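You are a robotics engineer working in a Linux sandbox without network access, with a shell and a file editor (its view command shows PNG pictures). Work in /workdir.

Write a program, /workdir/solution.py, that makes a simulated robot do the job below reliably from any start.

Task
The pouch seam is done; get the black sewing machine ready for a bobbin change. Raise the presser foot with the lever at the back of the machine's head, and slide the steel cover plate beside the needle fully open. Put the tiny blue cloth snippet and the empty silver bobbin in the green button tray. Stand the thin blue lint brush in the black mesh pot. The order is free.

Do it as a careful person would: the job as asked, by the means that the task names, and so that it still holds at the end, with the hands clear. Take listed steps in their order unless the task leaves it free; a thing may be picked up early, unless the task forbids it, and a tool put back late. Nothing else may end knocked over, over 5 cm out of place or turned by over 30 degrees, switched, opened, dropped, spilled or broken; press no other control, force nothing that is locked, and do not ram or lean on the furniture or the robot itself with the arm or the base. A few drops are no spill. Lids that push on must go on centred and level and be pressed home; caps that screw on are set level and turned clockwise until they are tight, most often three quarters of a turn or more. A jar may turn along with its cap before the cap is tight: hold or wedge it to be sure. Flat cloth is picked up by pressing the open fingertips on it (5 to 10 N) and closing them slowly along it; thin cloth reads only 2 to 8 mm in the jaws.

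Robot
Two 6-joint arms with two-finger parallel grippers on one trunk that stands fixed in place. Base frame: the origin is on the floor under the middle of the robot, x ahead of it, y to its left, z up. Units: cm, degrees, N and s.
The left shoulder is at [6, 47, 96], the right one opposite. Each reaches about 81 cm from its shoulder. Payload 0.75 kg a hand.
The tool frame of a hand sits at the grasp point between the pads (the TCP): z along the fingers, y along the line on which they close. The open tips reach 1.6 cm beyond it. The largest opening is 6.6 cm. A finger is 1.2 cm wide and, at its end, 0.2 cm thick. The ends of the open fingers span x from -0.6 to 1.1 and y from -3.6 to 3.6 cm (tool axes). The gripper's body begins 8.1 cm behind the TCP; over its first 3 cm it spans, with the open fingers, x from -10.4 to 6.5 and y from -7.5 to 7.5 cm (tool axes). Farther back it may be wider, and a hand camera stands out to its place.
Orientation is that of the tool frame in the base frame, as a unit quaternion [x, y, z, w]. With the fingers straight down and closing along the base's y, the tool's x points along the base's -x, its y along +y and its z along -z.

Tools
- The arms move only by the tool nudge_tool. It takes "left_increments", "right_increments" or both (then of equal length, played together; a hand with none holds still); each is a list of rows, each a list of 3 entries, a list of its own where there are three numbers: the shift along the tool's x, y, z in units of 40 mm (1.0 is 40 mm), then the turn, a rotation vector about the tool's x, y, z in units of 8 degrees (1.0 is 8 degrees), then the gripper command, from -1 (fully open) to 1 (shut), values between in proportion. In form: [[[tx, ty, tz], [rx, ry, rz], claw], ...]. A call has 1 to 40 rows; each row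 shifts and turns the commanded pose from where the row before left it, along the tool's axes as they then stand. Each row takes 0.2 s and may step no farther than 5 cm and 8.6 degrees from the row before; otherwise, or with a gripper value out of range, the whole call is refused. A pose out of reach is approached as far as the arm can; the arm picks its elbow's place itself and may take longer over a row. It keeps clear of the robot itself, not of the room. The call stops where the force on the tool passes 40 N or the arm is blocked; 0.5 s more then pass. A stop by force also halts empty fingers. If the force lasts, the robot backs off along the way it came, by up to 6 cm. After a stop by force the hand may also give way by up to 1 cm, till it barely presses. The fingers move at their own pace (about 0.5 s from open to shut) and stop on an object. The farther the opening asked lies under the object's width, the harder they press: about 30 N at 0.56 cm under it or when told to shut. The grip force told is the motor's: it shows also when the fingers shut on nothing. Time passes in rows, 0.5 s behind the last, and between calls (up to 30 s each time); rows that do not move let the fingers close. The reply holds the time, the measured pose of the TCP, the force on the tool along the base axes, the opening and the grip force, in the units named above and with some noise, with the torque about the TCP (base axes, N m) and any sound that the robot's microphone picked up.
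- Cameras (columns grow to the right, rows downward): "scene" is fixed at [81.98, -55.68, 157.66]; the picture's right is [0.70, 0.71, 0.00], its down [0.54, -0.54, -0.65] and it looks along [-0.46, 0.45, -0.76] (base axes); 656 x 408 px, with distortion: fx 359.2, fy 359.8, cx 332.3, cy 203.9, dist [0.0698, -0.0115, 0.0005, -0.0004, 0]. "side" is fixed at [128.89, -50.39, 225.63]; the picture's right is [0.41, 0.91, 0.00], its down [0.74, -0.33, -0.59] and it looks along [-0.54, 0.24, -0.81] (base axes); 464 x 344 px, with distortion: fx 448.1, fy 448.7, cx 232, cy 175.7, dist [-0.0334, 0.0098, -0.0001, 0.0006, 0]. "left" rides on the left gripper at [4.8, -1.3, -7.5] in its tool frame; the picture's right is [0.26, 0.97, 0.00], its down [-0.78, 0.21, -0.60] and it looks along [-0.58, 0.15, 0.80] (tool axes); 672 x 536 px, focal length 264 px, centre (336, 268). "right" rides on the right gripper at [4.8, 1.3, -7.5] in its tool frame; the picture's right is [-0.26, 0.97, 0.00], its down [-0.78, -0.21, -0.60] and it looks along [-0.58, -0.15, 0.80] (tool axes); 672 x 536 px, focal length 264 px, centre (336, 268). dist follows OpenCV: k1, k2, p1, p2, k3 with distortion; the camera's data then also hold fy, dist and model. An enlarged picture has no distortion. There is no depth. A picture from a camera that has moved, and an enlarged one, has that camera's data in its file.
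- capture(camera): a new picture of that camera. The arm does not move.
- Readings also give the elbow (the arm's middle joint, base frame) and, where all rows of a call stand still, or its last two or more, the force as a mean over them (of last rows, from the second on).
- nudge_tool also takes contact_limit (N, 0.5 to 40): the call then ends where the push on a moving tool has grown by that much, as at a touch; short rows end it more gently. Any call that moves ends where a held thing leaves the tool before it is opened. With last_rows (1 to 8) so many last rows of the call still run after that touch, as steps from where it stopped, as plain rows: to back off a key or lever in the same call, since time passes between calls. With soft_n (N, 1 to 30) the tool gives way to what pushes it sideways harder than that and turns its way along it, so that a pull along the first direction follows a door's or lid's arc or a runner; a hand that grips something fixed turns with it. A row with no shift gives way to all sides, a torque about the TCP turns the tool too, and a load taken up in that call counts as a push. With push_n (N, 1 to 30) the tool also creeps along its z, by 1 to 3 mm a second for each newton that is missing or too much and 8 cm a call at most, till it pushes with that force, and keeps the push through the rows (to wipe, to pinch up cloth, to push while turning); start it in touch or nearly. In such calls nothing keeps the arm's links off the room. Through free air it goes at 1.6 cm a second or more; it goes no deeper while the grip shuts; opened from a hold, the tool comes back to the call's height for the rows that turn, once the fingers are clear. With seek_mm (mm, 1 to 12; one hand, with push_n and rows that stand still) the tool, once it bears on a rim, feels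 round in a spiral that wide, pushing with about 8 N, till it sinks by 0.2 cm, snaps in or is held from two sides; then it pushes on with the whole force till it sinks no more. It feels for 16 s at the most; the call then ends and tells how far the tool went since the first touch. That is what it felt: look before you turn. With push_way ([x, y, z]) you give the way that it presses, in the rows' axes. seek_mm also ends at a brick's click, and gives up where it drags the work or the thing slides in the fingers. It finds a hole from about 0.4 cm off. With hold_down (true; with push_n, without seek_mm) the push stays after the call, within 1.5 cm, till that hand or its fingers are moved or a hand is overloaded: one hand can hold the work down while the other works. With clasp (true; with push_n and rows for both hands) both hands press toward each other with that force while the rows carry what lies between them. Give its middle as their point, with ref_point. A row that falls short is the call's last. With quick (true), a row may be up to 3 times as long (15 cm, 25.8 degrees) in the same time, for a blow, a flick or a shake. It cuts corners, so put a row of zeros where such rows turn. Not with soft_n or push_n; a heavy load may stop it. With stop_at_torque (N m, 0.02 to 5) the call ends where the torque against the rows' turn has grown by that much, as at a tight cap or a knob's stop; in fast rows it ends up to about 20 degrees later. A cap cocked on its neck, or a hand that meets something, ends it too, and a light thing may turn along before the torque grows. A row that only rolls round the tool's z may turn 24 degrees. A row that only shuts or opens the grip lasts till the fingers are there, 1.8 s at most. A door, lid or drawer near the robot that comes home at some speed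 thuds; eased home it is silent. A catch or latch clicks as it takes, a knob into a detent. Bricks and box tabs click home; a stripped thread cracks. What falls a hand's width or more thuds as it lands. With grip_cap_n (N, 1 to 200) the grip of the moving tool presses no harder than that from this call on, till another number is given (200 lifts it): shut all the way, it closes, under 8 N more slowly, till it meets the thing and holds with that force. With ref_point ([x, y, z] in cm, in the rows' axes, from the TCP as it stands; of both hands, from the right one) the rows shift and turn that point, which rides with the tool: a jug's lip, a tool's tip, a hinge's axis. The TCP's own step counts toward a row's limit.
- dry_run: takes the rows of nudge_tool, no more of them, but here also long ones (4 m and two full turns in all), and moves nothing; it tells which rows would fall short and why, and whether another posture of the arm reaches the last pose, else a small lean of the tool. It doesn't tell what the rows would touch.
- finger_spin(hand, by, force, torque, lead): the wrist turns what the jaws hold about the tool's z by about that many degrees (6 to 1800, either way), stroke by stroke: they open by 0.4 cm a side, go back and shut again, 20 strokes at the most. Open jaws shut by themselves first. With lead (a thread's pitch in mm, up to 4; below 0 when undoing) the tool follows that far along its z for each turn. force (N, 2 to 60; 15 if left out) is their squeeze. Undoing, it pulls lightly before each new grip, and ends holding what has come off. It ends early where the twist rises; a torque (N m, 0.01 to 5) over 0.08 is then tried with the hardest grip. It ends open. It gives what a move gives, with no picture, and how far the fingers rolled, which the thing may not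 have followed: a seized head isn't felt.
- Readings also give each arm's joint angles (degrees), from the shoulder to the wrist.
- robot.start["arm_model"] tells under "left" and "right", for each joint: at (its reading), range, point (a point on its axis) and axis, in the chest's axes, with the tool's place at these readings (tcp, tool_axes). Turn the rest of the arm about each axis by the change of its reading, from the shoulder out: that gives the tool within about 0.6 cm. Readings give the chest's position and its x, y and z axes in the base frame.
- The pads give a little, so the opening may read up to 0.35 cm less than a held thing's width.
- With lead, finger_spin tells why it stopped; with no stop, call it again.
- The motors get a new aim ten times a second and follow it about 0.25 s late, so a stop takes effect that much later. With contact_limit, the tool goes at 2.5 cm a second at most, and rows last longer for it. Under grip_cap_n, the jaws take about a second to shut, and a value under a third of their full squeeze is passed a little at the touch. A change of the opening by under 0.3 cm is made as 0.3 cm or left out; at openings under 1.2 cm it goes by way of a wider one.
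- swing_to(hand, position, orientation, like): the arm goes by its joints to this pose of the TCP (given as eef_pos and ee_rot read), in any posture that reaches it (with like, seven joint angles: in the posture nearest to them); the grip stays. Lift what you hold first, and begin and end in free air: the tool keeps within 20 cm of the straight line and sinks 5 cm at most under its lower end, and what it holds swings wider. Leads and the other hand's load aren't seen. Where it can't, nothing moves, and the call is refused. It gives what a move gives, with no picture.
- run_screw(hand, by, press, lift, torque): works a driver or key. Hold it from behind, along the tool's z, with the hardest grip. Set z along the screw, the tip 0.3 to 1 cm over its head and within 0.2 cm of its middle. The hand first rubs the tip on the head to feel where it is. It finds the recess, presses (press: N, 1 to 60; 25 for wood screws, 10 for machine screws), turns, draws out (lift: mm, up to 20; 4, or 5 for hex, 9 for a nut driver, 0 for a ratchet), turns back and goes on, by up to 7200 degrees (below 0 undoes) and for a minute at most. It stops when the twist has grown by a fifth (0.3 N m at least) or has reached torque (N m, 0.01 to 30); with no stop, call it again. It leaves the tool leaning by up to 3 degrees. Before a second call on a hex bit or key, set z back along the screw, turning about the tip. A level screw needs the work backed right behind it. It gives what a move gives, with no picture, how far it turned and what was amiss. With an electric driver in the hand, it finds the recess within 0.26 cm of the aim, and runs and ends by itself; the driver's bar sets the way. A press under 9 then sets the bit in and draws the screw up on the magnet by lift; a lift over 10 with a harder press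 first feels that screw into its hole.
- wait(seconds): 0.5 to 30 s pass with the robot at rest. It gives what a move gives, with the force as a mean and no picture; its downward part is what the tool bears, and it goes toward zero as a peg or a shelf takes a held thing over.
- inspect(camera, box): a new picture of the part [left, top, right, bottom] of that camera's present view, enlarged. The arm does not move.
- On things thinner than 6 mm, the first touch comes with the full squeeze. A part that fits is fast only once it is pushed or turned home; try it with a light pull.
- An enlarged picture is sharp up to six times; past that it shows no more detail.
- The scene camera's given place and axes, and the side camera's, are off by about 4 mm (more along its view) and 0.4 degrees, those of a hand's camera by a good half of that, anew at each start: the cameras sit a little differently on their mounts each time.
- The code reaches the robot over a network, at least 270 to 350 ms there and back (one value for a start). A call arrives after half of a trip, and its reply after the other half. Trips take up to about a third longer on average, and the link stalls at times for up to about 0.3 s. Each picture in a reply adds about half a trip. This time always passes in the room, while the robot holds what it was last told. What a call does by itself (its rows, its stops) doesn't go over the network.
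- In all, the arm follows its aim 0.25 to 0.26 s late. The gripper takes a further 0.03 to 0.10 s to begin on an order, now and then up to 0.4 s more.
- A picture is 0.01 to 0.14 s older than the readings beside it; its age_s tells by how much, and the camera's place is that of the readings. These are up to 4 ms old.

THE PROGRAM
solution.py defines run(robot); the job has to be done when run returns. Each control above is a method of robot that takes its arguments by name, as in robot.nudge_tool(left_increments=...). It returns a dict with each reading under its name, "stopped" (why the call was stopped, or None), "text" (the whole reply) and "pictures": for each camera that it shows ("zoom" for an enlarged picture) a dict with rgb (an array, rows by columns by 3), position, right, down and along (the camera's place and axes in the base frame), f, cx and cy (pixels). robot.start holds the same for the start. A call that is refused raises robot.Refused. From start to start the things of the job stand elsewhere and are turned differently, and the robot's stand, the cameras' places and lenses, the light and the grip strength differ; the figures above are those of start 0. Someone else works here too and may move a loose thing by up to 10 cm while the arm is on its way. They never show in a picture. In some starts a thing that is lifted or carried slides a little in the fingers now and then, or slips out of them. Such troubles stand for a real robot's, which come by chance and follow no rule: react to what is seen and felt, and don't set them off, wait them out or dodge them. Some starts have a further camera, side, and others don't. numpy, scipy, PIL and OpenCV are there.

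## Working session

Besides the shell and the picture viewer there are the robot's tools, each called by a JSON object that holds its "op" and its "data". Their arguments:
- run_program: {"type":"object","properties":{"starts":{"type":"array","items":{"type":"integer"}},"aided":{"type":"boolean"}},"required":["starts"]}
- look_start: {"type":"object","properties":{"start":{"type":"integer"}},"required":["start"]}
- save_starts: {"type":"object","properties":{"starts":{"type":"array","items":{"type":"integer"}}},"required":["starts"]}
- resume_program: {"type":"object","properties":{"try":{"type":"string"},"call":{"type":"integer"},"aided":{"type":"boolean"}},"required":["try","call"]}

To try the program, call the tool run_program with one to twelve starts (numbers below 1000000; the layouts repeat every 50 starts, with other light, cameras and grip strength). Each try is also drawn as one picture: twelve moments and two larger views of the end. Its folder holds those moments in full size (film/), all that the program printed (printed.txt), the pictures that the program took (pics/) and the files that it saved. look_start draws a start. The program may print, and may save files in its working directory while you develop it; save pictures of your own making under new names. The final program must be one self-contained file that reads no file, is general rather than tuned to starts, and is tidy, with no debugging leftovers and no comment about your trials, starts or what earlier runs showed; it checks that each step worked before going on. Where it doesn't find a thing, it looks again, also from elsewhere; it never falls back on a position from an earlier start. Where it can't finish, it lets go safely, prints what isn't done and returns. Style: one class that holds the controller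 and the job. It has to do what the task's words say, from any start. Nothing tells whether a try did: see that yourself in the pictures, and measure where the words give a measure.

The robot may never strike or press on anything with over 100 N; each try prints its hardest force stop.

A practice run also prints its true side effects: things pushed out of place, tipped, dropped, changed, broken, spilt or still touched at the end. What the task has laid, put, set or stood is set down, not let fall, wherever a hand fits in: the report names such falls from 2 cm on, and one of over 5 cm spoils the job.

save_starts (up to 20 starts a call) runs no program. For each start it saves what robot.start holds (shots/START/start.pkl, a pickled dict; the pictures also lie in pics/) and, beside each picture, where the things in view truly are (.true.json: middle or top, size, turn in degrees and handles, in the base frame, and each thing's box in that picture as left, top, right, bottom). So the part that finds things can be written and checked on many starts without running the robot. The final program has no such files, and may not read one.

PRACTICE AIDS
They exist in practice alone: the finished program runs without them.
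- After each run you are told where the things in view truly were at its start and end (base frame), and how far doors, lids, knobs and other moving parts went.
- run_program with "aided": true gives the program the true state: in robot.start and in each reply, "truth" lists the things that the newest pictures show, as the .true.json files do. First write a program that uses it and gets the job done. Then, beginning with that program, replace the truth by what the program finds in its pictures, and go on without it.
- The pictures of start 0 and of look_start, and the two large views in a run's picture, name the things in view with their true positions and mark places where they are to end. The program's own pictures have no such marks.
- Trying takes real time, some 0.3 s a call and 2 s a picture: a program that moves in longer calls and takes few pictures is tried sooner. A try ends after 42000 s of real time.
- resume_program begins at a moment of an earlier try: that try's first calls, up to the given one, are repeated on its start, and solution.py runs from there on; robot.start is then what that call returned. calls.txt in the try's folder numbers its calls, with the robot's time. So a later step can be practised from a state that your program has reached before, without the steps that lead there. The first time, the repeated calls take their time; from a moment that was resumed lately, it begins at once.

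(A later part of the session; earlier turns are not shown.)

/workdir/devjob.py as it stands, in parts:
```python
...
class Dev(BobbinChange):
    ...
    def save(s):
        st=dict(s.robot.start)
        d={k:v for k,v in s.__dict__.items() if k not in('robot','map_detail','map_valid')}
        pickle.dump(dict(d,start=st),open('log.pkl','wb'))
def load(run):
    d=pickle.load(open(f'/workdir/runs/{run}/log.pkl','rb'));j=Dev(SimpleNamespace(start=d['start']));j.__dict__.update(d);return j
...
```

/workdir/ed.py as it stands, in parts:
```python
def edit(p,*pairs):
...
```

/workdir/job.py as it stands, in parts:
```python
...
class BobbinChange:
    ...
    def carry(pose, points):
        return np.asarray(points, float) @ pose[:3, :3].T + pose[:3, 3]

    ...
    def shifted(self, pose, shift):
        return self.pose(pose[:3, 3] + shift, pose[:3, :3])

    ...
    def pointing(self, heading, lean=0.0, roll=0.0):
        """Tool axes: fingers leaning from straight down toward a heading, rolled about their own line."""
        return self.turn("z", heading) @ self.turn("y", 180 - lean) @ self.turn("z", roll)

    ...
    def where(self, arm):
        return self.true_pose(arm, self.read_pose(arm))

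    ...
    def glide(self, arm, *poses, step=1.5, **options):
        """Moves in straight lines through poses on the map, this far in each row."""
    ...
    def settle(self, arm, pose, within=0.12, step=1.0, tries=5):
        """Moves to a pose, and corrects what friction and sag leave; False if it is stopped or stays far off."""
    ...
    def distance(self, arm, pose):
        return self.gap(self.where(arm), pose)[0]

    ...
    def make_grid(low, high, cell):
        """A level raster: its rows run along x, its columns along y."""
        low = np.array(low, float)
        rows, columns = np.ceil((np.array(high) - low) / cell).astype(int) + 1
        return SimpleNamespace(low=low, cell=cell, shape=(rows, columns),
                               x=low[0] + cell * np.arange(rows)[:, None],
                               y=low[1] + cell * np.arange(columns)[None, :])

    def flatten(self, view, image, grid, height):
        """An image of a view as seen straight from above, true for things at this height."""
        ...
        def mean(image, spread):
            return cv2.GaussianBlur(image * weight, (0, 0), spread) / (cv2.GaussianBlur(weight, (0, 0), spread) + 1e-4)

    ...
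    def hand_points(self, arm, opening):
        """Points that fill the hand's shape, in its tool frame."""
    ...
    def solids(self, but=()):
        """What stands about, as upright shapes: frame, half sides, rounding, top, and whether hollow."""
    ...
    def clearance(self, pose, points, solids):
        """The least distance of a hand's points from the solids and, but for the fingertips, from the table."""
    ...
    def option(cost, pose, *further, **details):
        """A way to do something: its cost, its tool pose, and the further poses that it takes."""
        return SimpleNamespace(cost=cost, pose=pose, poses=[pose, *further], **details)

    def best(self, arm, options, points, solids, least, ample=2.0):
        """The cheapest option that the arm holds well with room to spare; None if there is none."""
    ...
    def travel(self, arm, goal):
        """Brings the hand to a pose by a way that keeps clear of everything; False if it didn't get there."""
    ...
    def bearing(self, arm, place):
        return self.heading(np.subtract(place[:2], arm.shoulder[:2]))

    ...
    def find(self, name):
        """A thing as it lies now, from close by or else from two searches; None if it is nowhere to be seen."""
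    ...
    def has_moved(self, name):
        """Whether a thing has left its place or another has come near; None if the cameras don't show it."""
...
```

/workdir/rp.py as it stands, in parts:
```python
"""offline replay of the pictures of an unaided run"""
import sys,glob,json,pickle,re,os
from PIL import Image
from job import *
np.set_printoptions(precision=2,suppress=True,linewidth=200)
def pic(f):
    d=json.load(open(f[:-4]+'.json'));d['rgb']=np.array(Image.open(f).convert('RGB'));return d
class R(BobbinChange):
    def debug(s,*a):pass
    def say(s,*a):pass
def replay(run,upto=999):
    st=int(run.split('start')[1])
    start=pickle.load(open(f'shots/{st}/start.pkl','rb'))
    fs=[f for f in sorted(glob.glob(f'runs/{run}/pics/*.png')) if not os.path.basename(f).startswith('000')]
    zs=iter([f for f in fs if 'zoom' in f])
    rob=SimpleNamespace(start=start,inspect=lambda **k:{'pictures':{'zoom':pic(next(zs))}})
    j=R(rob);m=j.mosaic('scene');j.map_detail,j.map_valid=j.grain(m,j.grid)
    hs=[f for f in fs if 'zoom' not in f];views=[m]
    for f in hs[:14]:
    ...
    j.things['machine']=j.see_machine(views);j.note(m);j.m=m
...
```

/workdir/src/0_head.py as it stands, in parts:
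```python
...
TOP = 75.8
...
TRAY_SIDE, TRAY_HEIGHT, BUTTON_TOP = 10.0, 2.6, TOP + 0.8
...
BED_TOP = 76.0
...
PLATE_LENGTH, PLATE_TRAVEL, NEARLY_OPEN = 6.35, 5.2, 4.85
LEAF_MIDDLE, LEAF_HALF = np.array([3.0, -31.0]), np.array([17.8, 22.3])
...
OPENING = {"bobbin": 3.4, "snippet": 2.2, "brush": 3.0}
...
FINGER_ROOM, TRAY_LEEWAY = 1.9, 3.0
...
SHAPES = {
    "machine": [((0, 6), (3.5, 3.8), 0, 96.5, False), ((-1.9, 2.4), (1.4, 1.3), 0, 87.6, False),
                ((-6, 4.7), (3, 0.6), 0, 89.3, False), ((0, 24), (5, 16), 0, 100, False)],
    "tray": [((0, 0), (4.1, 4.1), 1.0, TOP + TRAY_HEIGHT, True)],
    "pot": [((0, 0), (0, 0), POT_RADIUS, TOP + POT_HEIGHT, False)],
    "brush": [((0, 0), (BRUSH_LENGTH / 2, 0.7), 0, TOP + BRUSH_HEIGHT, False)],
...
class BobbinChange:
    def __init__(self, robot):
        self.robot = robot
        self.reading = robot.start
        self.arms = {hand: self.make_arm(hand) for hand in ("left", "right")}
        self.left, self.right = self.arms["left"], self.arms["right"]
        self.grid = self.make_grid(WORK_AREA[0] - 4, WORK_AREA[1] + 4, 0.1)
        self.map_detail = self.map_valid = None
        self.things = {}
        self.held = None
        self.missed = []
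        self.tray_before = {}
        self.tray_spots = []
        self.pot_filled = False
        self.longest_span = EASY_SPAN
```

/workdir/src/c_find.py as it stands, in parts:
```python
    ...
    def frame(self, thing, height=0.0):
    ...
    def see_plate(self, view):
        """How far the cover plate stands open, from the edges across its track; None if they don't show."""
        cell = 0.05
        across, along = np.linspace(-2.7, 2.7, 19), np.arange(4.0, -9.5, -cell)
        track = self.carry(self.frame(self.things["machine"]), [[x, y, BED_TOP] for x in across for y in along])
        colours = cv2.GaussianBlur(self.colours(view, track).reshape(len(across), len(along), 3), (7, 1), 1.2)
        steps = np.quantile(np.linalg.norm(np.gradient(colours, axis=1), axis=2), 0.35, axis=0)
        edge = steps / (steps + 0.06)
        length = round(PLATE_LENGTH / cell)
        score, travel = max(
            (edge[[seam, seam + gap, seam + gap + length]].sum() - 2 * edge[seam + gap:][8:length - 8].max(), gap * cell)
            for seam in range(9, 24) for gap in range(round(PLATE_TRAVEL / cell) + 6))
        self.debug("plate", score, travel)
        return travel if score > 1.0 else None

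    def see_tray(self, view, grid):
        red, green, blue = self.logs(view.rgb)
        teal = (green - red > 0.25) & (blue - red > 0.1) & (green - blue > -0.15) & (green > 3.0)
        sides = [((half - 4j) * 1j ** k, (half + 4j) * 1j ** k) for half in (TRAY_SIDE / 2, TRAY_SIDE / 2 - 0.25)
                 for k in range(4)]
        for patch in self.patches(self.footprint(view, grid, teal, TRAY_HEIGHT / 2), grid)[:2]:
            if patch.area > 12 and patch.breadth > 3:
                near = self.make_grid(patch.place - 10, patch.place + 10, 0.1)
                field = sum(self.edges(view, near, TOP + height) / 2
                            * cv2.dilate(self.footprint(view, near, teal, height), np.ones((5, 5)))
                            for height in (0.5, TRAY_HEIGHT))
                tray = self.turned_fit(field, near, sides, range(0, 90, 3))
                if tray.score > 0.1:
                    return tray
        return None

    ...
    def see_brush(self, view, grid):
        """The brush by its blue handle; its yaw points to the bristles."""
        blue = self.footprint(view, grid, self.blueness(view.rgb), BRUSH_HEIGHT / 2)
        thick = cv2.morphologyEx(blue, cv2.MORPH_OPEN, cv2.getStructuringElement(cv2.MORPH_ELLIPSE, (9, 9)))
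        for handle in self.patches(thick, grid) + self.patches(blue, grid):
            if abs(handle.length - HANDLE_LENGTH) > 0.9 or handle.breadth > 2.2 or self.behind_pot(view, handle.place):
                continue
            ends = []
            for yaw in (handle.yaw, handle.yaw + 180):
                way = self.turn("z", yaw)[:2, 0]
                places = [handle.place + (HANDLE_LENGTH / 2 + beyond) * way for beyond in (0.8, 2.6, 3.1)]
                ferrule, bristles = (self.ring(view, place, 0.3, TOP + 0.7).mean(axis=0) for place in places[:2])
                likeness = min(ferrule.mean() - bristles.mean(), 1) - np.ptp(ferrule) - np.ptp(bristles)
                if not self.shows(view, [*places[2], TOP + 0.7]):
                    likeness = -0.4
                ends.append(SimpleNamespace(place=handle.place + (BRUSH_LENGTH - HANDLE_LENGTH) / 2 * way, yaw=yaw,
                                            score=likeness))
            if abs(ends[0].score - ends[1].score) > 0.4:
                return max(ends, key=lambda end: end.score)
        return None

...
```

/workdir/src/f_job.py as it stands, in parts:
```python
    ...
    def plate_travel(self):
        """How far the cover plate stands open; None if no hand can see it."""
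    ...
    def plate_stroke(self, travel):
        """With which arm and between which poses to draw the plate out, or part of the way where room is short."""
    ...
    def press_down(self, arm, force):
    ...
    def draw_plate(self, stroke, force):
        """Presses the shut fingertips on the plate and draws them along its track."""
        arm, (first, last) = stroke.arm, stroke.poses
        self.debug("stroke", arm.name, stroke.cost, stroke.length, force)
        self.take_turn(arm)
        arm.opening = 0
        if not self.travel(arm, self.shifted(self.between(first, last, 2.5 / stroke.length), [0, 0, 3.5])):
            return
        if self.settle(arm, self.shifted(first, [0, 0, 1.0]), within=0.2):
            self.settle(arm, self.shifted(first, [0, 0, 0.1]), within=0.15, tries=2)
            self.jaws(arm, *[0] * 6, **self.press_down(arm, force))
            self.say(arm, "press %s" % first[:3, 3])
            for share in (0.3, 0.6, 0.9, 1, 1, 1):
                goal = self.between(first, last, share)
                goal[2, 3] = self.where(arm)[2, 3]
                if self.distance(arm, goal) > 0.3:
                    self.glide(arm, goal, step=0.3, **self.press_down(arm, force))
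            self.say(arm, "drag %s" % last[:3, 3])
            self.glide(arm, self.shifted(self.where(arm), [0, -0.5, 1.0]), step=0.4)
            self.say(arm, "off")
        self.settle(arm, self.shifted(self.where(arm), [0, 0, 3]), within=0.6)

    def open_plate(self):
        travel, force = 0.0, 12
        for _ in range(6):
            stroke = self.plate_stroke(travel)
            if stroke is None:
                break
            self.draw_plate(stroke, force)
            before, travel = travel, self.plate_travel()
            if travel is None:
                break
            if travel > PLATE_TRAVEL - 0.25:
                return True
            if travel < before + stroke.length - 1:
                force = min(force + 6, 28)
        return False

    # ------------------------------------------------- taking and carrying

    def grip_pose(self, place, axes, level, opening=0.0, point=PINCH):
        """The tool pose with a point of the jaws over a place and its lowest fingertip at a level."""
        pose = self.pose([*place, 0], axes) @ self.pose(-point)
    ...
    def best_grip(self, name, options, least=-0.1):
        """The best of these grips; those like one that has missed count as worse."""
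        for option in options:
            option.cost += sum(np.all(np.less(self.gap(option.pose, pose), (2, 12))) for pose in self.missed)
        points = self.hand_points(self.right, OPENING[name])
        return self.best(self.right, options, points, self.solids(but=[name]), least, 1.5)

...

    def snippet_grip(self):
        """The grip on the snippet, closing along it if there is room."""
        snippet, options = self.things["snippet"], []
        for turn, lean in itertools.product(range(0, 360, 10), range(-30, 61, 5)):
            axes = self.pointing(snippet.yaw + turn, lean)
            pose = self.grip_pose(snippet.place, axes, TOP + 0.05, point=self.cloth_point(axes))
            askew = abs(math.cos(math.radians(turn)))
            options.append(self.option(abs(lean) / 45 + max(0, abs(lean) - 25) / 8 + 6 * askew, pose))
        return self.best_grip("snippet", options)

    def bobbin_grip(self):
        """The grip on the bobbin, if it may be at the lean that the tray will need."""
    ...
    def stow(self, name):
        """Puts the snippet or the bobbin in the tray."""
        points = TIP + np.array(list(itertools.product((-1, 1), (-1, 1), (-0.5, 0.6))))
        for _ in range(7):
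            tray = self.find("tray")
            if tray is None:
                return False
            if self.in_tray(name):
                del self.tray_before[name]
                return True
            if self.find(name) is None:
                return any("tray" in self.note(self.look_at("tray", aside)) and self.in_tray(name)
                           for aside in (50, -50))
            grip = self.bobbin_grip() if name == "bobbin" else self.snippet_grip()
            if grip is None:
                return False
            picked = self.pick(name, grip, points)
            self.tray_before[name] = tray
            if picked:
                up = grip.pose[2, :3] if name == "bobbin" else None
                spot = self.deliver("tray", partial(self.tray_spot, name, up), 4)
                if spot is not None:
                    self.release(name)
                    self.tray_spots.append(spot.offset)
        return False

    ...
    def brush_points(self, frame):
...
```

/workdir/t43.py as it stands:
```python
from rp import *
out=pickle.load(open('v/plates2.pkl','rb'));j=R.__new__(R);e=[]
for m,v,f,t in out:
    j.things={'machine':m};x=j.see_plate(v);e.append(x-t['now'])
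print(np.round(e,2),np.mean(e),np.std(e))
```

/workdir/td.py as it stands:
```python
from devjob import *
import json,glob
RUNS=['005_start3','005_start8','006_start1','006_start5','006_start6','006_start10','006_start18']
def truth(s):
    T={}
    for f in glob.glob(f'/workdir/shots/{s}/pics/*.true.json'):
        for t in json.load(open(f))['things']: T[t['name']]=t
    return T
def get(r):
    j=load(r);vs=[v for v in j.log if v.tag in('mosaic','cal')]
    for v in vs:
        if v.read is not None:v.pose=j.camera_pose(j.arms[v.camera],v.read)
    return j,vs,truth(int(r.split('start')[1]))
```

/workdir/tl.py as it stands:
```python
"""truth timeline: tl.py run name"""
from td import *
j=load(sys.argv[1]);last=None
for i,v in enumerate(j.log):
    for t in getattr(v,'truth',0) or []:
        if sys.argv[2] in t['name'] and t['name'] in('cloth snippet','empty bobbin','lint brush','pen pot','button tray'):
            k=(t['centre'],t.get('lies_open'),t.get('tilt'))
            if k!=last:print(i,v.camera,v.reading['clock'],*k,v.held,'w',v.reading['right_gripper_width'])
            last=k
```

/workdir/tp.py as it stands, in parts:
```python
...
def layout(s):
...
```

```bash
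cd /workdir; python - <<'P'
from ed import edit
edit('0_head.py',
('''        self.tray_spots = []
''','''        self.tray_spots = []
        self.tray_shift = np.zeros(3)
        self.plate_open = 0.0
'''))
edit('c_find.py',
(('''        score, travel = max(
''','''    def see_tray'''),'''        score, seam, front = max(
            (edge[[seam, front, front + length]].sum() - 2 * edge[front:][8:length - 8].max(), seam, front)
            for seam in range(9, 24) for front in range(seam, seam + round(PLATE_TRAVEL / cell) + 6))
        weights = np.median(np.gradient(np.exp(colours).mean(axis=2), axis=1), axis=0) ** 2 + 1e-6
        seam, front = (np.average(near, weights=weights[near]) for near in np.add.outer([seam, front], range(-5, 6)))
        self.debug("plate", score, (front - seam) * cell)
        return (front - seam) * cell if score > 1.0 else None

'''),
('''- np.ptp(ferrule) - np.ptp(bristles)''','''- 2 * np.ptp(ferrule) - np.ptp(bristles)'''),
('''likeness = -0.4''','''likeness = -0.5'''),
('''ends[1].score) > 0.4''','''ends[1].score) > 0.6'''))
edit('f_job.py',
('''                if self.distance(arm, goal) > 0.3:
                    self.glide(arm, goal, step=0.3, **self.press_down(arm, force))
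''','''                if self.distance(arm, goal) > 0.3 and not self.glide(arm, goal, step=0.3, **self.press_down(arm, force)):
                    break
'''),
(('''    def open_plate(self):''','''    # ------------------------------------------------- taking'''),'''    def open_plate(self):
        """Draws the plate out until it is seen at the end of its track, or comes no farther just short of it."""
        force = 12
        for _ in range(5):
            before = self.plate_travel() if self.plate_open is None else self.plate_open
            stroke = None if before is None else self.plate_stroke(before)
            if stroke is None:
                break
            self.plate_open = None
            self.draw_plate(stroke, force)
            self.plate_open = travel = self.plate_travel()
            if travel is None:
                break
            if travel > PLATE_TRAVEL - 0.12 or min(before, travel) > NEARLY_OPEN:
                return True
            if travel < min(before + stroke.length - 1, NEARLY_OPEN - 0.2):
                force = min(force + 6, 28)
        return False

'''),
('''        """The best of these grips; those like one that has missed count as worse."""''',
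 '''        """The best of these grips that keeps out of the tray; those like one that has missed count as worse."""'''),
('''        points = self.hand_points(self.right, OPENING[name])
        return self.best(self.right, options, points, self.solids(but=[name]), least, 1.5)''',
'''        solids = [(*shape, False) for *shape, _ in self.solids(but=[name])]
        return self.best(self.right, options, self.hand_points(self.right, OPENING[name]), solids, least, 1.5)'''),
('''    def snippet_grip(self):''','''    def tray_stroke(self, name):
        """How to draw the tray from inside clear of a thing; None if there is no need or no room for it."""
        arm, tray, points = self.right, self.things["tray"], self.hand_points(self.right, 0)
        reach = 1.2 if name == "snippet" else 0
        thing = self.carry(self.frame(self.things[name], TOP), [[-reach, 0, 0], [0, 0, 0], [reach, 0, 0]])
        walls = [(self.frame(tray), *SHAPES["tray"][0][1:])]
        if self.clearance(np.eye(4), thing, walls) > FINGER_ROOM:
            return None
        machine, options = self.frame(self.things["machine"]), []
        others = self.solids(but=["tray"]) + [(machine, (3.1, PLATE_TRAVEL + 3.2), 0, BED_TOP, False)]
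        for turn, length in itertools.product(range(0, 360, 90), (1.0, 1.5, 2.0)):
            moving = self.frame(tray, TOP) @ self.pose([0, 0, 0], self.turn("z", turn))
            way, front = moving[:3, 0], [[TRAY_SIDE / 2 + length, aside, 0] for aside in np.linspace(-4.7, 4.7, 20)]
            on_leaf = self.carry(np.linalg.inv(machine) @ moving, [length, 0, 0])[:2] - LEAF_MIDDLE
            if (self.clearance(self.pose(-length * way), thing, walls) < FINGER_ROOM + 0.2
                    or self.clearance(moving, np.array(front), others) < 0.3 or (np.abs(on_leaf) > LEAF_HALF - 3).any()
                    or np.linalg.norm(self.tray_shift + length * way) > TRAY_LEEWAY):
                continue
            for swerve, lean in itertools.product((0, -20, 20), range(0, 41, 10)):
                axes = self.pointing(self.bearing(arm, tray.place) + swerve, lean)
                pose = self.grip_pose(tray.place, axes, BUTTON_TOP + 0.7)
                places = self.carry(np.linalg.inv(moving) @ pose, points)
                free = TRAY_SIDE / 2 - 0.3 - places[places[:, 2] < TRAY_HEIGHT, 0].max()
                options.append(self.option(abs(length - 1.5) + lean / 45, pose, self.shifted(pose, (free + length) * way),
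                                           shift=length * way))
        return self.best(arm, options, points, self.solids(but=["tray"]), 0.5)

    def draw_tray(self, stroke):
        """Sets the shut fingers into the tray and draws it along by its wall."""
        arm, (first, last) = self.right, stroke.poses
        self.debug("draw tray", stroke.shift, stroke.cost)
        arm.opening = 0
        if not self.travel(arm, self.shifted(first, [0, 0, 4])) or self.has_moved("tray"):
            return
        self.tray_shift += stroke.shift
        if self.settle(arm, first, within=0.25):
            self.settle(arm, last, within=0.25, step=0.4, tries=2)
            self.say(arm, "drawn %s" % last[:3, 3])
            self.settle(arm, self.shifted(self.where(arm), -stroke.shift), within=0.5)
        self.settle(arm, self.shifted(self.where(arm), [0, 0, 4]), within=0.8)

    def snippet_grip(self):'''),
('''            grip = self.bobbin_grip() if name''','''            stroke = self.tray_stroke(name)
            if stroke is not None:
                self.draw_tray(stroke)
                continue
            grip = self.bobbin_grip() if name'''),
('''        for _ in range(7):
            tray = self.find("tray")''','''        for _ in range(8):
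            tray = self.find("tray")'''))
P
sh build.sh; python t43.py
cat > t44.py <<'P'
"""plans for the snippet with the tray close by"""
from tp import *
print=builtins.print
def show(j,tag):
    T=j.things;th=j.carry(j.frame(T['snippet'],TOP),[[-1.2,0,0],[0,0,0],[1.2,0,0]])
    gap=lambda:j.clearance(np.eye(4),th,[(j.frame(T['tray']),*SHAPES['tray'][0][1:])])
    g0=gap();s=j.tray_stroke('snippet')
    if s is not None:T['tray'].place=T['tray'].place+s.shift[:2]
    g=j.snippet_grip()
    print(tag,'gap %.1f'%g0,None if s is None else s.shift[:2],'-> %.1f'%gap(),None if g is None else (g.pose[2,:3],round(float(g.room),2),round(float(g.cost),1)),flush=True)
for s in(23,14,3,20):show(layout(s),s)
r=np.random.default_rng(0);n=0
while n<24:
    j=layout(int(r.choice([23,14,3,20,17])));T=j.things;m=T['machine'].place
    T['tray']=SimpleNamespace(place=m+[r.uniform(2,7),r.uniform(-27,-12.7)],yaw=r.uniform(0,90))
    w=[(j.frame(T['tray']),*SHAPES['tray'][0][1:-1],False)]
    g=j.clearance(np.eye(4),j.carry(j.frame(T['snippet'],TOP),[[-1.2,0,0],[0,0,0],[1.2,0,0]]),w)
    if not .4<g<2.4 or j.clearance(np.eye(4),np.r_[j.brush_points(j.frame(T['brush'],TOP)),[[*T['bobbin'].place,TOP]]],w)<1.8:continue
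    n+=1;show(j,f"{(T['tray'].place-m).round(1)} {T['tray'].yaw:.0f}")
P
python t44.py
```

```text
[ 0.04  0.07 -0.03  0.12  0.12  0.03  0.06  0.08 -0.08 -0.07  0.07  0.09  0.11  0.1  -0.03  0.04 -0.01  0.15  0.07  0.02  0.05  0.01  0.05 -0.01 -0.02  0.16  0.01  0.06  0.05 -0.03 -0.03  0.03  0.08
  0.05  0.05  0.03 -0.02 -0.03  0.18  0.11  0.14  0.01 -0.02  0.05  0.04  0.04  0.03 -0.13 -0.12 -0.12 -0.11 -0.11 -0.11 -0.1  -0.1  -0.1  -0.1  -0.1  -0.09 -0.09 -0.09 -0.1  -0.1  -0.08] 0.004578587516469126 0.08192615788686469
23 gap 0.5 [ 2. -0.] -> 2.5 (array([-0.34,  0.  , -0.94]), 1.37, 0.5)
14 gap 1.3 [ 1.39 -0.56] -> 2.7 (array([-0.26,  0.  , -0.97]), 1.31, 0.5)
3 gap 2.0 None -> 2.0 (array([ 0.42,  0.  , -0.91]), 0.96, 1.6)
20 gap 3.1 None -> 3.1 (array([-0.09,  0.  , -1.  ]), 1.44, 0.1)
[  4.7 -13.6] 73 gap 1.6 [ 1.44 -0.43] -> 2.9 (array([-0.09,  0.  , -1.  ]), 1.32, 0.2)
[  2.9 -14.7] 49 gap 0.6 [0.99 1.13] -> 2.1 (array([ 0.42,  0.  , -0.91]), 0.9, 1.6)
[  3.5 -21. ] 3 gap 1.0 [1.5  0.07] -> 2.5 (array([-0.34,  0.  , -0.94]), 1.4, 0.5)
[  5.4 -17.7] 55 gap 1.5 [ 1.23 -0.85] -> 2.7 (array([ 0.09,  0.  , -1.  ]), 1.22, 0.4)
[  3.9 -12.7] 88 gap 1.6 [ 1.5  -0.05] -> 3.0 (array([-0.09,  0.  , -1.  ]), 1.46, 0.2)
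[  5.3 -17.2] 35 gap 1.6 [ 0.86 -1.23] -> 2.2 (array([ 0.34,  0.  , -0.94]), 1.12, 0.9)
[  4.4 -14.3] 84 gap 1.8 [ 1.49 -0.16] -> 3.2 (array([-0.09,  0.  , -1.  ]), 1.74, 0.1)
[  3.7 -21.4] 80 gap 1.6 [ 1.48 -0.26] -> 3.1 (array([-0.09,  0.  , -1.  ]), 1.37, 0.2)
[  3.1 -18.1] 8 gap 0.7 [1.49 0.2 ] -> 2.2 (array([ 0.42,  0.  , -0.91]), 1.11, 1.2)
[  4.  -24.2] 8 gap 1.4 [ 0.21 -1.48] -> 2.5 (array([ 0.42,  0.  , -0.91]), 1.24, 1.0)
[  3.5 -17.4] 18 gap 0.9 [1.43 0.46] -> 2.4 (array([ 0.42,  0.  , -0.91]), 1.26, 0.8)
[  4.5 -20.9] 56 gap 1.6 [ 1.24 -0.84] -> 3.1 (array([-0.09,  0.  , -1.  ]), 1.19, 0.4)
[  4.5 -19.4] 71 gap 1.7 [ 1.42 -0.5 ] -> 3.2 (array([-0.09,  0.  , -1.  ]), 1.34, 0.2)
[  4.2 -13.7] 4 gap 2.1 None -> 2.1 (array([ 0.42,  0.  , -0.91]), 1.07, 1.3)
[  3.7 -20.8] 87 gap 1.5 [ 1.5  -0.08] -> 3.0 (array([-0.09,  0.  , -1.  ]), 1.38, 0.2)
[  4.8 -23.3] 22 gap 1.6 [ 0.56 -1.39] -> 2.9 (array([-0.34,  0.  , -0.94]), 1.38, 0.5)
[  4.9 -19.1] 73 gap 2.1 None -> 2.1 (array([ 0.42,  0.  , -0.91]), 1.02, 1.3)
[  3.4 -21.1] 74 gap 1.3 [ 1.44 -0.42] -> 2.8 (array([-0.34,  0.  , -0.94]), 1.45, 0.5)
[  4. -14.] 4 gap 1.9 None -> 1.9 (array([ 0.42,  0.  , -0.91]), 0.88, 1.8)
[  4.1 -15.1] 1 gap 1.8 [1.5  0.02] -> 3.3 (array([ 0.42,  0.  , -0.91]), 2.04, 0.9)
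[  4.4 -13. ] 70 gap 1.6 [ 1.41 -0.52] -> 2.6 (array([ 0.42,  0.  , -0.91]), 1.53, 0.9)
[  3.5 -23.1] 78 gap 1.9 [ 1.47 -0.32] -> 3.4 (array([ 0.42,  0.  , -0.91]), 2.04, 0.9)
[  4.6 -22.1] 90 gap 2.3 None -> 2.3 (array([ 0.34,  0.  , -0.94]), 1.19, 0.8)
[  3.6 -24.4] 79 gap 2.0 None -> 2.0 (array([ 0.42,  0.  , -0.91]), 0.99, 1.3)
```

{"op": "run_program", "data": {"starts": [73,123,164,153,21], "aided": true}}

```text
start 73: the program ran to its end; ended at 500 s after 250 calls; force stops 0; side effects: none; picture: runs/036_start73/film.png
truly, at the start (base frame, cm): presser foot lever middle [34.9, 20.3, 83.9], turned to -0.0 degrees (shut 0.0, open 80.0); slide plate middle [40.0, 15.6, 75.9], slid to 0.0 (shut 0.0, open 5.2); cloth snippet middle [37.2, -2.9, 76.0], its own corners [[37.8, -3.7, 75.8], [37.5, -1.6, 75.8], [36.7, -1.5, 76.0], [36.8, -4.0, 76.2]], 100% lying open; button tray middle [42.8, -4.2, 77.1], turned 90.0 degrees; empty bobbin middle [53.2, -22.0, 76.4], turned 89.0 degrees; lint brush middle [34.9, -14.7, 76.2], turned -75.0 degrees; pen pot middle [56.3, -33.5, 80.7], turned -18.0 degrees; foot pressure screw middle [38.2, 20.4, 95.6], turned to 0.0 degrees (shut -180.0, open 180.0); thread take-up lever middle [40.0, 18.7, 92.0], slid to -0.0 (shut -3.5, open 1.2); needle bar middle [39.6, 20.1, 86.5], slid to 0.77 (shut -0.3, open 2.9); thread tension dial middle [38.1, 17.8, 86.1], turned to 0.0 degrees (shut -120.0, open 120.0); navy thread spool middle [40.0, 41.8, 96.8], turned 90.0 degrees; presser foot middle [38.4, 20.0, 81.6], slid to -0.0 (shut 0.0, open 1.0); bobbin winder lever middle [36.9, 46.2, 95.4], turned to 0.0 degrees (shut 0.0, open 50.0); winder spindle middle [41.2, 45.8, 95.0], turned to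 0.0 degrees (shut 0.0, open 360.0); pink bobbin middle [28.3, -25.0, 76.4], turned 90.0 degrees
truly, at the end (base frame, cm): presser foot lever middle [33.0, 20.3, 88.2], turned to 80.0 degrees (shut 0.0, open 80.0); slide plate middle [40.0, 10.4, 75.9], slid to 5.2 (shut 0.0, open 5.2); cloth snippet middle [45.4, -4.7, 76.9], its own corners [[45.0, -4.1, 77.0], [44.9, -5.2, 76.8], [45.7, -4.8, 76.6], [46.1, -4.1, 77.3]], 81% lying open; button tray middle [45.1, -4.3, 77.1], turned 94.0 degrees; empty bobbin middle [44.7, -1.5, 77.1], turned -177.0 degrees; lint brush middle [57.9, -35.6, 83.6], turned -54.0 degrees; pen pot middle [56.3, -33.5, 80.7], turned -18.0 degrees; hand crank middle [40.0, 59.8, 95.6], turned to -0.0 degrees (shut 0.0, open 360.0); pink thread spool middle [29.5, 83.0, 77.9], turned 90.0 degrees; hand wheel middle [40.0, 51.9, 90.3], turned to -0.0 degrees (shut 0.0, open 360.0); pink bobbin middle [28.3, -25.0, 76.4], turned 90.0 degrees; winder spindle middle [41.2, 45.8, 95.0], turned to 0.0 degrees (shut 0.0, open 360.0); black thread spool middle [27.9, 92.4, 77.9], turned 90.0 degrees; white thread spool middle [32.2, 89.4, 77.9], turned 90.0 degrees; navy thread spool middle [40.0, 41.8, 96.8], turned 90.0 degrees
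truly, parts that move: presser foot lever turns from 0 (shut) to 80 (open) degrees: -0 at the start, -0 to 80 on the way, 80 at the end; slide plate slides from 0 (shut) to 52 (open) mm: 0 at the start, 0 to 52 on the way, 52 at the end; foot pressure screw turns from -180 (shut) to 180 (open) degrees: 0 at the start, 0 to 0 on the way, 0 at the end; thread take-up lever slides from -35 (shut) to 12 (open) mm: -0 at the start, -0 to -0 on the way, -0 at the end; needle bar slides from -3 (shut) to 29 (open) mm: 7.7 at the start, 7.7 to 7.7 on the way, 7.7 at the end; thread tension dial turns from -120 (shut) to 120 (open) degrees: 0 at the start, 0 to 0 on the way, 0 at the end; presser foot slides from 0 (shut) to 10 (open) mm: -0 at the start, -0 to 8.3 on the way, 8.3 at the end; bobbin winder lever turns from 0 (shut) to 50 (open) degrees: 0 at the start, 0 to 0 on the way, 0 at the end
All done.

start 123: the program ran to its end; ended at 511 s after 250 calls; force stops 0; side effects: none; picture: runs/036_start123/film.png
truly, at the start (base frame, cm): presser foot lever middle [34.9, 20.3, 83.9], turned to -0.0 degrees (shut 0.0, open 80.0); slide plate middle [40.0, 15.6, 75.9], slid to 0.0 (shut 0.0, open 5.2); cloth snippet middle [37.2, -2.9, 76.0], its own corners [[37.8, -3.7, 75.8], [37.5, -1.6, 75.8], [36.7, -1.5, 76.0], [36.8, -4.0, 76.2]], 100% lying open; button tray middle [42.8, -4.2, 77.1], turned 90.0 degrees; empty bobbin middle [53.2, -22.0, 76.4], turned 89.0 degrees; lint brush middle [34.9, -14.7, 76.2], turned -75.0 degrees; pen pot middle [56.3, -33.5, 80.7], turned -18.0 degrees; foot pressure screw middle [38.2, 20.4, 95.6], turned to 0.0 degrees (shut -180.0, open 180.0); thread take-up lever middle [40.0, 18.7, 92.0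], slid to -0.0 (shut -3.5, open 1.2); thread tension dial middle [38.1, 17.8, 86.1], turned to 0.0 degrees (shut -120.0, open 120.0); needle bar middle [39.6, 20.1, 86.5], slid to 0.77 (shut -0.3, open 2.9); presser foot middle [38.4, 20.0, 81.6], slid to -0.0 (shut 0.0, open 1.0); navy thread spool middle [40.0, 41.8, 96.8], turned 90.0 degrees; button middle [40.1, -7.1, 76.4], turned -53.0 degrees; button middle [40.8, -4.6, 76.4], turned -16.0 degrees; pink bobbin middle [28.3, -25.0, 76.4], turned 90.0 degrees
truly, at the end (base frame, cm): presser foot lever middle [33.0, 20.3, 88.2], turned to 80.0 degrees (shut 0.0, open 80.0); slide plate middle [40.0, 10.4, 75.9], slid to 5.2 (shut 0.0, open 5.2); button tray middle [44.6, -3.9, 77.1], turned 87.0 degrees; empty bobbin middle [44.7, -1.2, 77.1], turned 151.0 degrees; lint brush middle [56.5, -33.1, 83.7], turned 92.0 degrees; pen pot middle [56.3, -33.5, 80.7], turned -18.0 degrees; hand crank middle [40.0, 59.8, 95.6], turned to -0.0 degrees (shut 0.0, open 360.0); bobbin winder lever middle [36.9, 46.2, 95.4], turned to 0.0 degrees (shut 0.0, open 50.0); pink thread spool middle [29.5, 83.0, 77.9], turned 90.0 degrees; hand wheel middle [40.0, 51.9, 90.3], turned to -0.0 degrees (shut 0.0, open 360.0); pink bobbin middle [28.3, -25.0, 76.4], turned 90.0 degrees; black thread spool middle [27.9, 92.4, 77.9], turned 90.0 degrees; navy thread spool middle [40.0, 41.8, 96.8], turned 90.0 degrees; white thread spool middle [32.2, 89.4, 77.9], turned 90.0 degrees
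truly, parts that move: presser foot lever turns from 0 (shut) to 80 (open) degrees: -0 at the start, -0 to 80 on the way, 80 at the end; slide plate slides from 0 (shut) to 52 (open) mm: 0 at the start, 0 to 52 on the way, 52 at the end; foot pressure screw turns from -180 (shut) to 180 (open) degrees: 0 at the start, 0 to 0 on the way, 0 at the end; thread take-up lever slides from -35 (shut) to 12 (open) mm: -0 at the start, -0 to -0 on the way, -0 at the end; thread tension dial turns from -120 (shut) to 120 (open) degrees: 0 at the start, 0 to 0 on the way, 0 at the end; needle bar slides from -3 (shut) to 29 (open) mm: 7.7 at the start, 7.7 to 7.7 on the way, 7.7 at the end; presser foot slides from 0 (shut) to 10 (open) mm: -0 at the start, -0 to 8.3 on the way, 8.3 at the end; hand crank turns from 0 (shut) to 360 (open) degrees: -0 at the start, -0 to -0 on the way, -0 at the end
All done.

start 164: the program ran to its end; ended at 524 s after 253 calls; force stops 0; side effects: none; picture: runs/036_start164/film.png
truly, at the start (base frame, cm): presser foot lever middle [34.9, 20.3, 83.9], turned to -0.0 degrees (shut 0.0, open 80.0); slide plate middle [40.0, 15.6, 75.9], slid to 0.0 (shut 0.0, open 5.2); cloth snippet middle [37.2, -2.8, 76.0], its own corners [[37.8, -3.7, 75.8], [37.5, -1.6, 75.8], [36.7, -1.5, 76.0], [36.8, -4.0, 76.2]], 100% lying open; button tray middle [44.8, 1.0, 77.1], turned 68.0 degrees; empty bobbin middle [58.4, -19.8, 76.4], turned 159.0 degrees; lint brush middle [44.6, -16.5, 76.2], turned -20.0 degrees; pen pot middle [50.4, -27.5, 80.7], turned 99.0 degrees; foot pressure screw middle [38.2, 20.4, 95.6], turned to 0.0 degrees (shut -180.0, open 180.0); thread take-up lever middle [40.0, 18.7, 92.0], slid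 to -0.0 (shut -3.5, open 1.2); thread tension dial middle [38.1, 17.8, 86.1], turned to 0.0 degrees (shut -120.0, open 120.0); needle bar middle [39.6, 20.1, 86.5], slid to 0.77 (shut -0.3, open 2.9); presser foot middle [38.4, 20.0, 81.6], slid to -0.0 (shut 0.0, open 1.0); navy thread spool middle [40.0, 41.8, 96.8], turned 90.0 degrees; button middle [41.2, -0.6, 76.4], turned -75.0 degrees; button middle [44.1, -2.1, 76.4], turned 174.0 degrees; table leaf middle [42.9, -15.1, 74.9], turned to -0.0 degrees (shut 0.0, open 119.0)
truly, at the end (base frame, cm): presser foot lever middle [33.0, 20.3, 88.2], turned to 80.0 degrees (shut 0.0, open 80.0); slide plate middle [40.0, 10.4, 75.9], slid to 5.2 (shut 0.0, open 5.2); cloth snippet middle [46.1, 0.1, 76.7], its own corners [[46.6, 0.3, 76.7], [45.9, 0.7, 76.3], [45.2, 0.3, 76.2], [46.6, -0.7, 76.8]], 72% lying open; button tray middle [46.3, 0.5, 77.1], turned 65.0 degrees; empty bobbin middle [47.2, 2.2, 77.1], turned -105.0 degrees; lint brush middle [51.1, -28.2, 82.6], turned -45.0 degrees; pen pot middle [50.4, -27.5, 80.7], turned 99.0 degrees; hand crank middle [40.0, 59.8, 95.6], turned to -0.0 degrees (shut 0.0, open 360.0); bobbin winder lever middle [36.8, 46.2, 95.4], turned to 0.0 degrees (shut 0.0, open 50.0); pink thread spool middle [29.5, 83.0, 77.9], turned 90.0 degrees; pink bobbin middle [34.0, -30.0, 76.4], turned 90.0 degrees; hand wheel middle [40.0, 51.9, 90.3], turned to -0.0 degrees (shut 0.0, open 360.0); winder spindle middle [41.2, 45.8, 95.0], turned to 0.0 degrees (shut 0.0, open 360.0); black thread spool middle [27.9, 92.4, 77.9], turned 90.0 degrees; white thread spool middle [32.2, 89.4, 77.9], turned 90.0 degrees; navy thread spool middle [40.0, 41.8, 96.8], turned 90.0 degrees
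truly, parts that move: presser foot lever turns from 0 (shut) to 80 (open) degrees: -0 at the start, -0 to 80 on the way, 80 at the end; slide plate slides from 0 (shut) to 52 (open) mm: 0 at the start, 0 to 52 on the way, 52 at the end; foot pressure screw turns from -180 (shut) to 180 (open) degrees: 0 at the start, 0 to 0 on the way, 0 at the end; thread take-up lever slides from -35 (shut) to 12 (open) mm: -0 at the start, -0 to -0 on the way, -0 at the end; thread tension dial turns from -120 (shut) to 120 (open) degrees: 0 at the start, 0 to 0 on the way, 0 at the end; needle bar slides from -3 (shut) to 29 (open) mm: 7.7 at the start, 7.7 to 7.7 on the way, 7.7 at the end; presser foot slides from 0 (shut) to 10 (open) mm: -0 at the start, -0 to 8.3 on the way, 8.3 at the end; table leaf turns from 0 (shut) to 119 (open) degrees: -0 at the start, -0 to -0 on the way, -0 at the end
All done.

start 153: the program ran to its end; ended at 452 s after 224 calls; force stops 0; side effects: none; picture: runs/036_start153/film.png
truly, at the start (base frame, cm): presser foot lever middle [34.9, 25.3, 83.9], turned to -0.0 degrees (shut 0.0, open 80.0); slide plate middle [40.0, 20.6, 75.9], slid to 0.0 (shut 0.0, open 5.2); cloth snippet middle [37.2, 2.1, 76.0], its own corners [[37.8, 1.3, 75.8], [37.5, 3.4, 75.8], [36.7, 3.5, 76.0], [36.8, 1.0, 76.2]], 100% lying open; button tray middle [44.3, 0.8, 77.1], turned 179.0 degrees; empty bobbin middle [58.3, -16.8, 76.4], turned -66.0 degrees; lint brush middle [39.8, -12.2, 76.2], turned 167.0 degrees; pen pot middle [43.0, -23.3, 80.7], turned -52.0 degrees; foot pressure screw middle [38.2, 25.4, 95.6], turned to 0.0 degrees (shut -180.0, open 180.0); thread take-up lever middle [40.0, 23.7, 92.0], slid to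 -0.0 (shut -3.5, open 1.2); thread tension dial middle [38.1, 22.8, 86.1], turned to 0.0 degrees (shut -120.0, open 120.0); needle bar middle [39.6, 25.1, 86.5], slid to 0.77 (shut -0.3, open 2.9); presser foot middle [38.4, 25.0, 81.6], slid to -0.0 (shut 0.0, open 1.0); navy thread spool middle [40.0, 46.8, 96.8], turned 90.0 degrees; button middle [41.2, -1.7, 76.4], turned 110.0 degrees; button middle [44.7, -1.3, 76.4], turned 73.0 degrees; pink bobbin middle [28.2, -20.0, 76.4], turned 90.0 degrees
truly, at the end (base frame, cm): presser foot lever middle [33.0, 25.3, 88.2], turned to 80.0 degrees (shut 0.0, open 80.0); slide plate middle [40.0, 15.4, 75.9], slid to 5.2 (shut 0.0, open 5.2); cloth snippet middle [45.5, 0.1, 76.8], its own corners [[45.7, 0.6, 77.3], [45.0, 0.2, 76.2], [44.6, -0.6, 76.3], [46.5, 0.4, 76.6]], 81% lying open; button tray middle [45.8, 0.8, 77.1], turned -180.0 degrees; empty bobbin middle [45.7, 2.7, 77.1], turned -23.0 degrees; lint brush middle [43.6, -23.5, 83.7], turned -40.0 degrees; pen pot middle [43.0, -23.3, 80.7], turned -53.0 degrees; hand crank middle [40.0, 64.8, 95.6], turned to -0.0 degrees (shut 0.0, open 360.0); bobbin winder lever middle [36.9, 51.2, 95.4], turned to 0.0 degrees (shut 0.0, open 50.0); hand wheel middle [40.0, 56.9, 90.3], turned to -0.0 degrees (shut 0.0, open 360.0); winder spindle middle [41.2, 50.8, 95.0], turned to 0.0 degrees (shut 0.0, open 360.0); navy thread spool middle [40.0, 46.8, 96.8], turned 90.0 degrees; pink thread spool middle [29.5, 88.0, 77.9], turned 90.0 degrees; black thread spool middle [27.9, 97.4, 77.9], turned 90.0 degrees
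truly, parts that move: presser foot lever turns from 0 (shut) to 80 (open) degrees: -0 at the start, -0 to 80 on the way, 80 at the end; slide plate slides from 0 (shut) to 52 (open) mm: 0 at the start, 0 to 52 on the way, 52 at the end; foot pressure screw turns from -180 (shut) to 180 (open) degrees: 0 at the start, 0 to 0 on the way, 0 at the end; thread take-up lever slides from -35 (shut) to 12 (open) mm: -0 at the start, -0 to -0 on the way, -0 at the end; thread tension dial turns from -120 (shut) to 120 (open) degrees: 0 at the start, 0 to 0 on the way, 0 at the end; needle bar slides from -3 (shut) to 29 (open) mm: 7.7 at the start, 7.7 to 7.7 on the way, 7.7 at the end; presser foot slides from 0 (shut) to 10 (open) mm: -0 at the start, -0 to 8.3 on the way, 8.3 at the end; table leaf turns from 0 (shut) to 119 (open) degrees: -0 at the start, -0 to -0 on the way, -0 at the end
All done.

start 21: the program ran to its end; ended at 452 s after 207 calls; force stops 0; side effects: none; picture: runs/036_start21/film.png
truly, at the start (base frame, cm): presser foot lever middle [39.9, 15.3, 83.9], turned to -0.0 degrees (shut 0.0, open 80.0); slide plate middle [45.0, 10.6, 75.9], slid to 0.0 (shut 0.0, open 5.2); cloth snippet middle [42.2, -7.9, 76.0], its own corners [[42.8, -8.7, 75.8], [42.5, -6.6, 75.8], [41.7, -6.5, 76.0], [41.8, -9.0, 76.2]], 100% lying open; button tray middle [59.2, -7.7, 77.1], turned -20.0 degrees; empty bobbin middle [54.1, -17.5, 76.4], turned -24.0 degrees; lint brush middle [40.6, -26.5, 76.2], turned 104.0 degrees; pen pot middle [51.3, -34.6, 80.7], turned 155.0 degrees; foot pressure screw middle [43.2, 15.4, 95.6], turned to 0.0 degrees (shut -180.0, open 180.0); thread take-up lever middle [45.0, 13.7, 92.0], slid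 to -0.0 (shut -3.5, open 1.2); thread tension dial middle [43.1, 12.8, 86.1], turned to 0.0 degrees (shut -120.0, open 120.0); needle bar middle [44.6, 15.1, 86.5], slid to 0.77 (shut -0.3, open 2.9); presser foot middle [43.4, 15.0, 81.6], slid to -0.0 (shut 0.0, open 1.0); navy thread spool middle [45.0, 36.8, 96.8], turned 90.0 degrees; pink bobbin middle [30.7, -30.0, 76.4], turned 90.0 degrees; table leaf middle [47.9, -20.1, 74.9], turned to -0.0 degrees (shut 0.0, open 119.0); bobbin winder lever middle [41.9, 41.2, 95.4], turned to 0.0 degrees (shut 0.0, open 50.0)
truly, at the end (base frame, cm): presser foot lever middle [38.0, 15.3, 88.2], turned to 80.0 degrees (shut 0.0, open 80.0); slide plate middle [45.0, 5.5, 75.9], slid to 5.12 (shut 0.0, open 5.2); cloth snippet middle [60.5, -7.9, 76.9], its own corners [[60.0, -8.4, 76.7], [61.1, -8.3, 76.6], [61.7, -8.1, 77.1], [59.7, -7.3, 76.5]], 92% lying open; button tray middle [59.2, -7.7, 77.1], turned -20.0 degrees; empty bobbin middle [61.1, -6.0, 77.1], turned -59.0 degrees; lint brush middle [51.0, -35.1, 83.7], turned -95.0 degrees; pen pot middle [51.3, -34.6, 80.7], turned 155.0 degrees; pink bobbin middle [30.7, -30.0, 76.4], turned 90.0 degrees; hand crank middle [45.0, 54.8, 95.6], turned to -0.0 degrees (shut 0.0, open 360.0); black thread spool middle [32.9, 87.4, 77.9], turned 90.0 degrees; white thread spool middle [37.2, 84.4, 77.9], turned 90.0 degrees
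truly, parts that move: presser foot lever turns from 0 (shut) to 80 (open) degrees: -0 at the start, -0 to 80 on the way, 80 at the end; slide plate slides from 0 (shut) to 52 (open) mm: 0 at the start, 0 to 52 on the way, 51.2 at the end; foot pressure screw turns from -180 (shut) to 180 (open) degrees: 0 at the start, 0 to 0 on the way, 0 at the end; thread take-up lever slides from -35 (shut) to 12 (open) mm: -0 at the start, -0 to -0 on the way, -0 at the end; thread tension dial turns from -120 (shut) to 120 (open) degrees: 0 at the start, 0 to 0 on the way, 0 at the end; needle bar slides from -3 (shut) to 29 (open) mm: 7.7 at the start, 7.7 to 7.7 on the way, 7.7 at the end; presser foot slides from 0 (shut) to 10 (open) mm: -0 at the start, -0 to 8.3 on the way, 8.3 at the end; table leaf turns from 0 (shut) to 119 (open) degrees: -0 at the start, -0 to -0 on the way, -0 at the end
All done.
```

```bash
cd /workdir; for s in 73 123 164 153 21; do echo "--- $s"; grep -E '^(plate|stroke|draw|grip snip|BLOCKED|MOVED|  STOP|press miss|==|  locate)' runs/036_start$s/dbg.txt | cut -c1-150; done; python tl.py 036_start123 snip; python - <<'P'
from td import *
from PIL import Image
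j=load('036_start123');t=j.things['tray'];v=t.view
g=j.make_grid(t.place-7,t.place+7,0.025)
Image.fromarray(j.flatten(v,v.rgb,g,BUTTON_TOP)).save('v/a.png');builtins.print(v.reading['clock'])
P
```

```text
--- 73
== foot True 167.9
stroke left 2.29 6.2 12
plate 2.26 5.08
stroke left 0.31 1.12 12
plate 2.26 5.08
== plate True 239.7
draw tray [2. 0. 0.] 0.95
drawn [48.38 -4.52 79.1 ] t 277.6 p [48.46 -4.48 79.06] F [-4.9, -3.8, -4.5] w 0.0 19.7 q [ 45.  49.  66.   2.  45. -12.] 
draw tray [1.   0.05 0.  ] 1.01
drawn [49.17 -4.42 79.1 ] t 299.7 p [49.   -4.48 79.05] F [-16.6, -15.9, 2.4] w 0.0 18.6 q [ 45.  50.  64.   1.  47. -10.] 
grip snippet [ 0.34  0.   -0.94] 0.69 1.28 [37.2  -3.03]
press miss [-0.34 -0.03  0.  ] t 332.5 p [37.16 -2.26 77.5 ] F [-0.2, 1.2, 4.3] w 2.24 0.0 q [  61.   45.   79.  -25.   46. -113.] 
press miss [ 0.08  0.01 -0.  ] t 341.6 p [36.98 -2.12 77.29] F [-2.2, -2.0, 11.8] w 2.15 0.1 q [  62.   45.   80.  -26.   45. -112.] 
== snippet True 379.7
== bobbin True 424.6
== brush True 495.0
--- 123
== foot True 168.9
stroke left 1.58 6.2 12
plate 2.58 5.02
stroke left 0.33 1.18 12
plate 2.58 5.25
== plate True 243.8
draw tray [2. 0. 0.] 0.95
drawn [47.69 -4.27 79.1 ] t 292.9 p [47.64 -4.19 79.07] F [-16.4, -16.4, 3.0] w 0.0 25.9 q [ 45.  50.  65.   2.  46. -12.] 
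grip snippet [ 0.42  0.   -0.91] 1.25 1.02 [36.37 -2.84]
press miss [ 0.04  0.   -0.  ] t 322.3 p [35.96 -2.48 77.52] F [-2.1, -4.5, 11.4] w 2.21 0.4 q [  63.   45.   82.  -33.   45. -105.] 
== snippet True 359.0
== bobbin True 433.2
== brush True 505.4
--- 164
== foot True 164.8
stroke left 3.8 3.4 12
plate 2.25 3.21
stroke left 1.66 2.99 12
plate 2.46 5.28
== plate True 245.4
draw tray [ 1.4  -0.54  0.  ] 0.71
drawn [49.63 -1.78 79.13] t 284.2 p [49.65 -1.64 79.16] F [9.2, 9.8, 0.9] w 0.0 25.4 q [ 43.  51.  67.   9.  34. -16.] 
grip snippet [-0.26  0.   -0.97] 0.46 1.31 [36.99 -3.14]
press miss [-0.24 -0.02  0.  ] t 313.2 p [37.39 -2.65 77.88] F [4.1, 4.6, 7.3] w 2.2 0.1 q [ 57.  46.  76. -13.  50.  57.] 
== snippet True 344.7
== bobbin True 399.2
== brush True 518.7
--- 153
== foot True 165.1
stroke left 1.29 6.2 12
plate 2.57 5.27
== plate True 204.3
draw tray [1.5 0.  0. ] 0.96
drawn [49.56  0.17 79.13] t 242.3 p [49.69  0.28 79.29] F [-10.1, -11.7, 2.9] w 0.0 25.8 q [48. 54. 60. -0. 37. -5.] 
grip snippet [-0.42  0.   -0.91] 0.78 2.15 [37.31  1.81]
press miss [-0.09 -0.01  0.  ] t 274.9 p [37.37  1.91 77.7 ] F [-2.8, -7.0, 11.9] w 2.18 0.1 q [ 66.  53.  64. -32.  54.  77.] 
== snippet True 307.8
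MOVED 4 t 326.6 p [ 58.14 -16.99  82.27] F [5.0, 3.3, 5.6] w 3.4 0.1 q [ 34.  43.  75. -21.  35.  31.] 
== bobbin True 371.2
== brush True 446.8
--- 21
== foot True 171.6
stroke right 2.64 6.2 12
plate 2.36 5.09
== plate True 241.8
grip snippet [-0.  0. -1.] 0.09 4.05 [42.7  -7.74]
press miss [ 0.  0. -0.] t 290.4 p [43.21 -7.49 77.25] F [3.7, 2.4, 5.4] w 2.16 1.0 q [48. 50. 68. -2. 61. 42.] 
== snippet True 322.3
== bobbin True 371.5
== brush True 445.5
0 scene 11.4 [37.2, -2.9, 76.0] 1.0 None None w 6.61
29 right 322.3 [37.4, -2.7, 75.9] 1.0 None None w 2.21
30 scene 341.2 [44.7, -3.3, 81.4] 0.45 None snippet w 0.2
31 right 341.2 [44.7, -3.3, 81.4] 0.41 None snippet w 0.2
32 scene 345.2 [44.7, -3.4, 77.4] 0.43 None snippet w 0.2
33 right 345.2 [44.7, -3.4, 77.3] 0.43 None snippet w 0.2
34 right 359.0 [45.5, -2.3, 77.0] 0.52 None None w 6.59
49 scene 424.1 [44.7, -2.6, 76.7] 0.92 None bobbin w 1.8
50 right 424.1 [44.7, -2.6, 76.7] 0.97 None bobbin w 1.8
51 right 433.2 [45.2, -2.8, 76.9] 0.86 None None w 6.61
447.9
```

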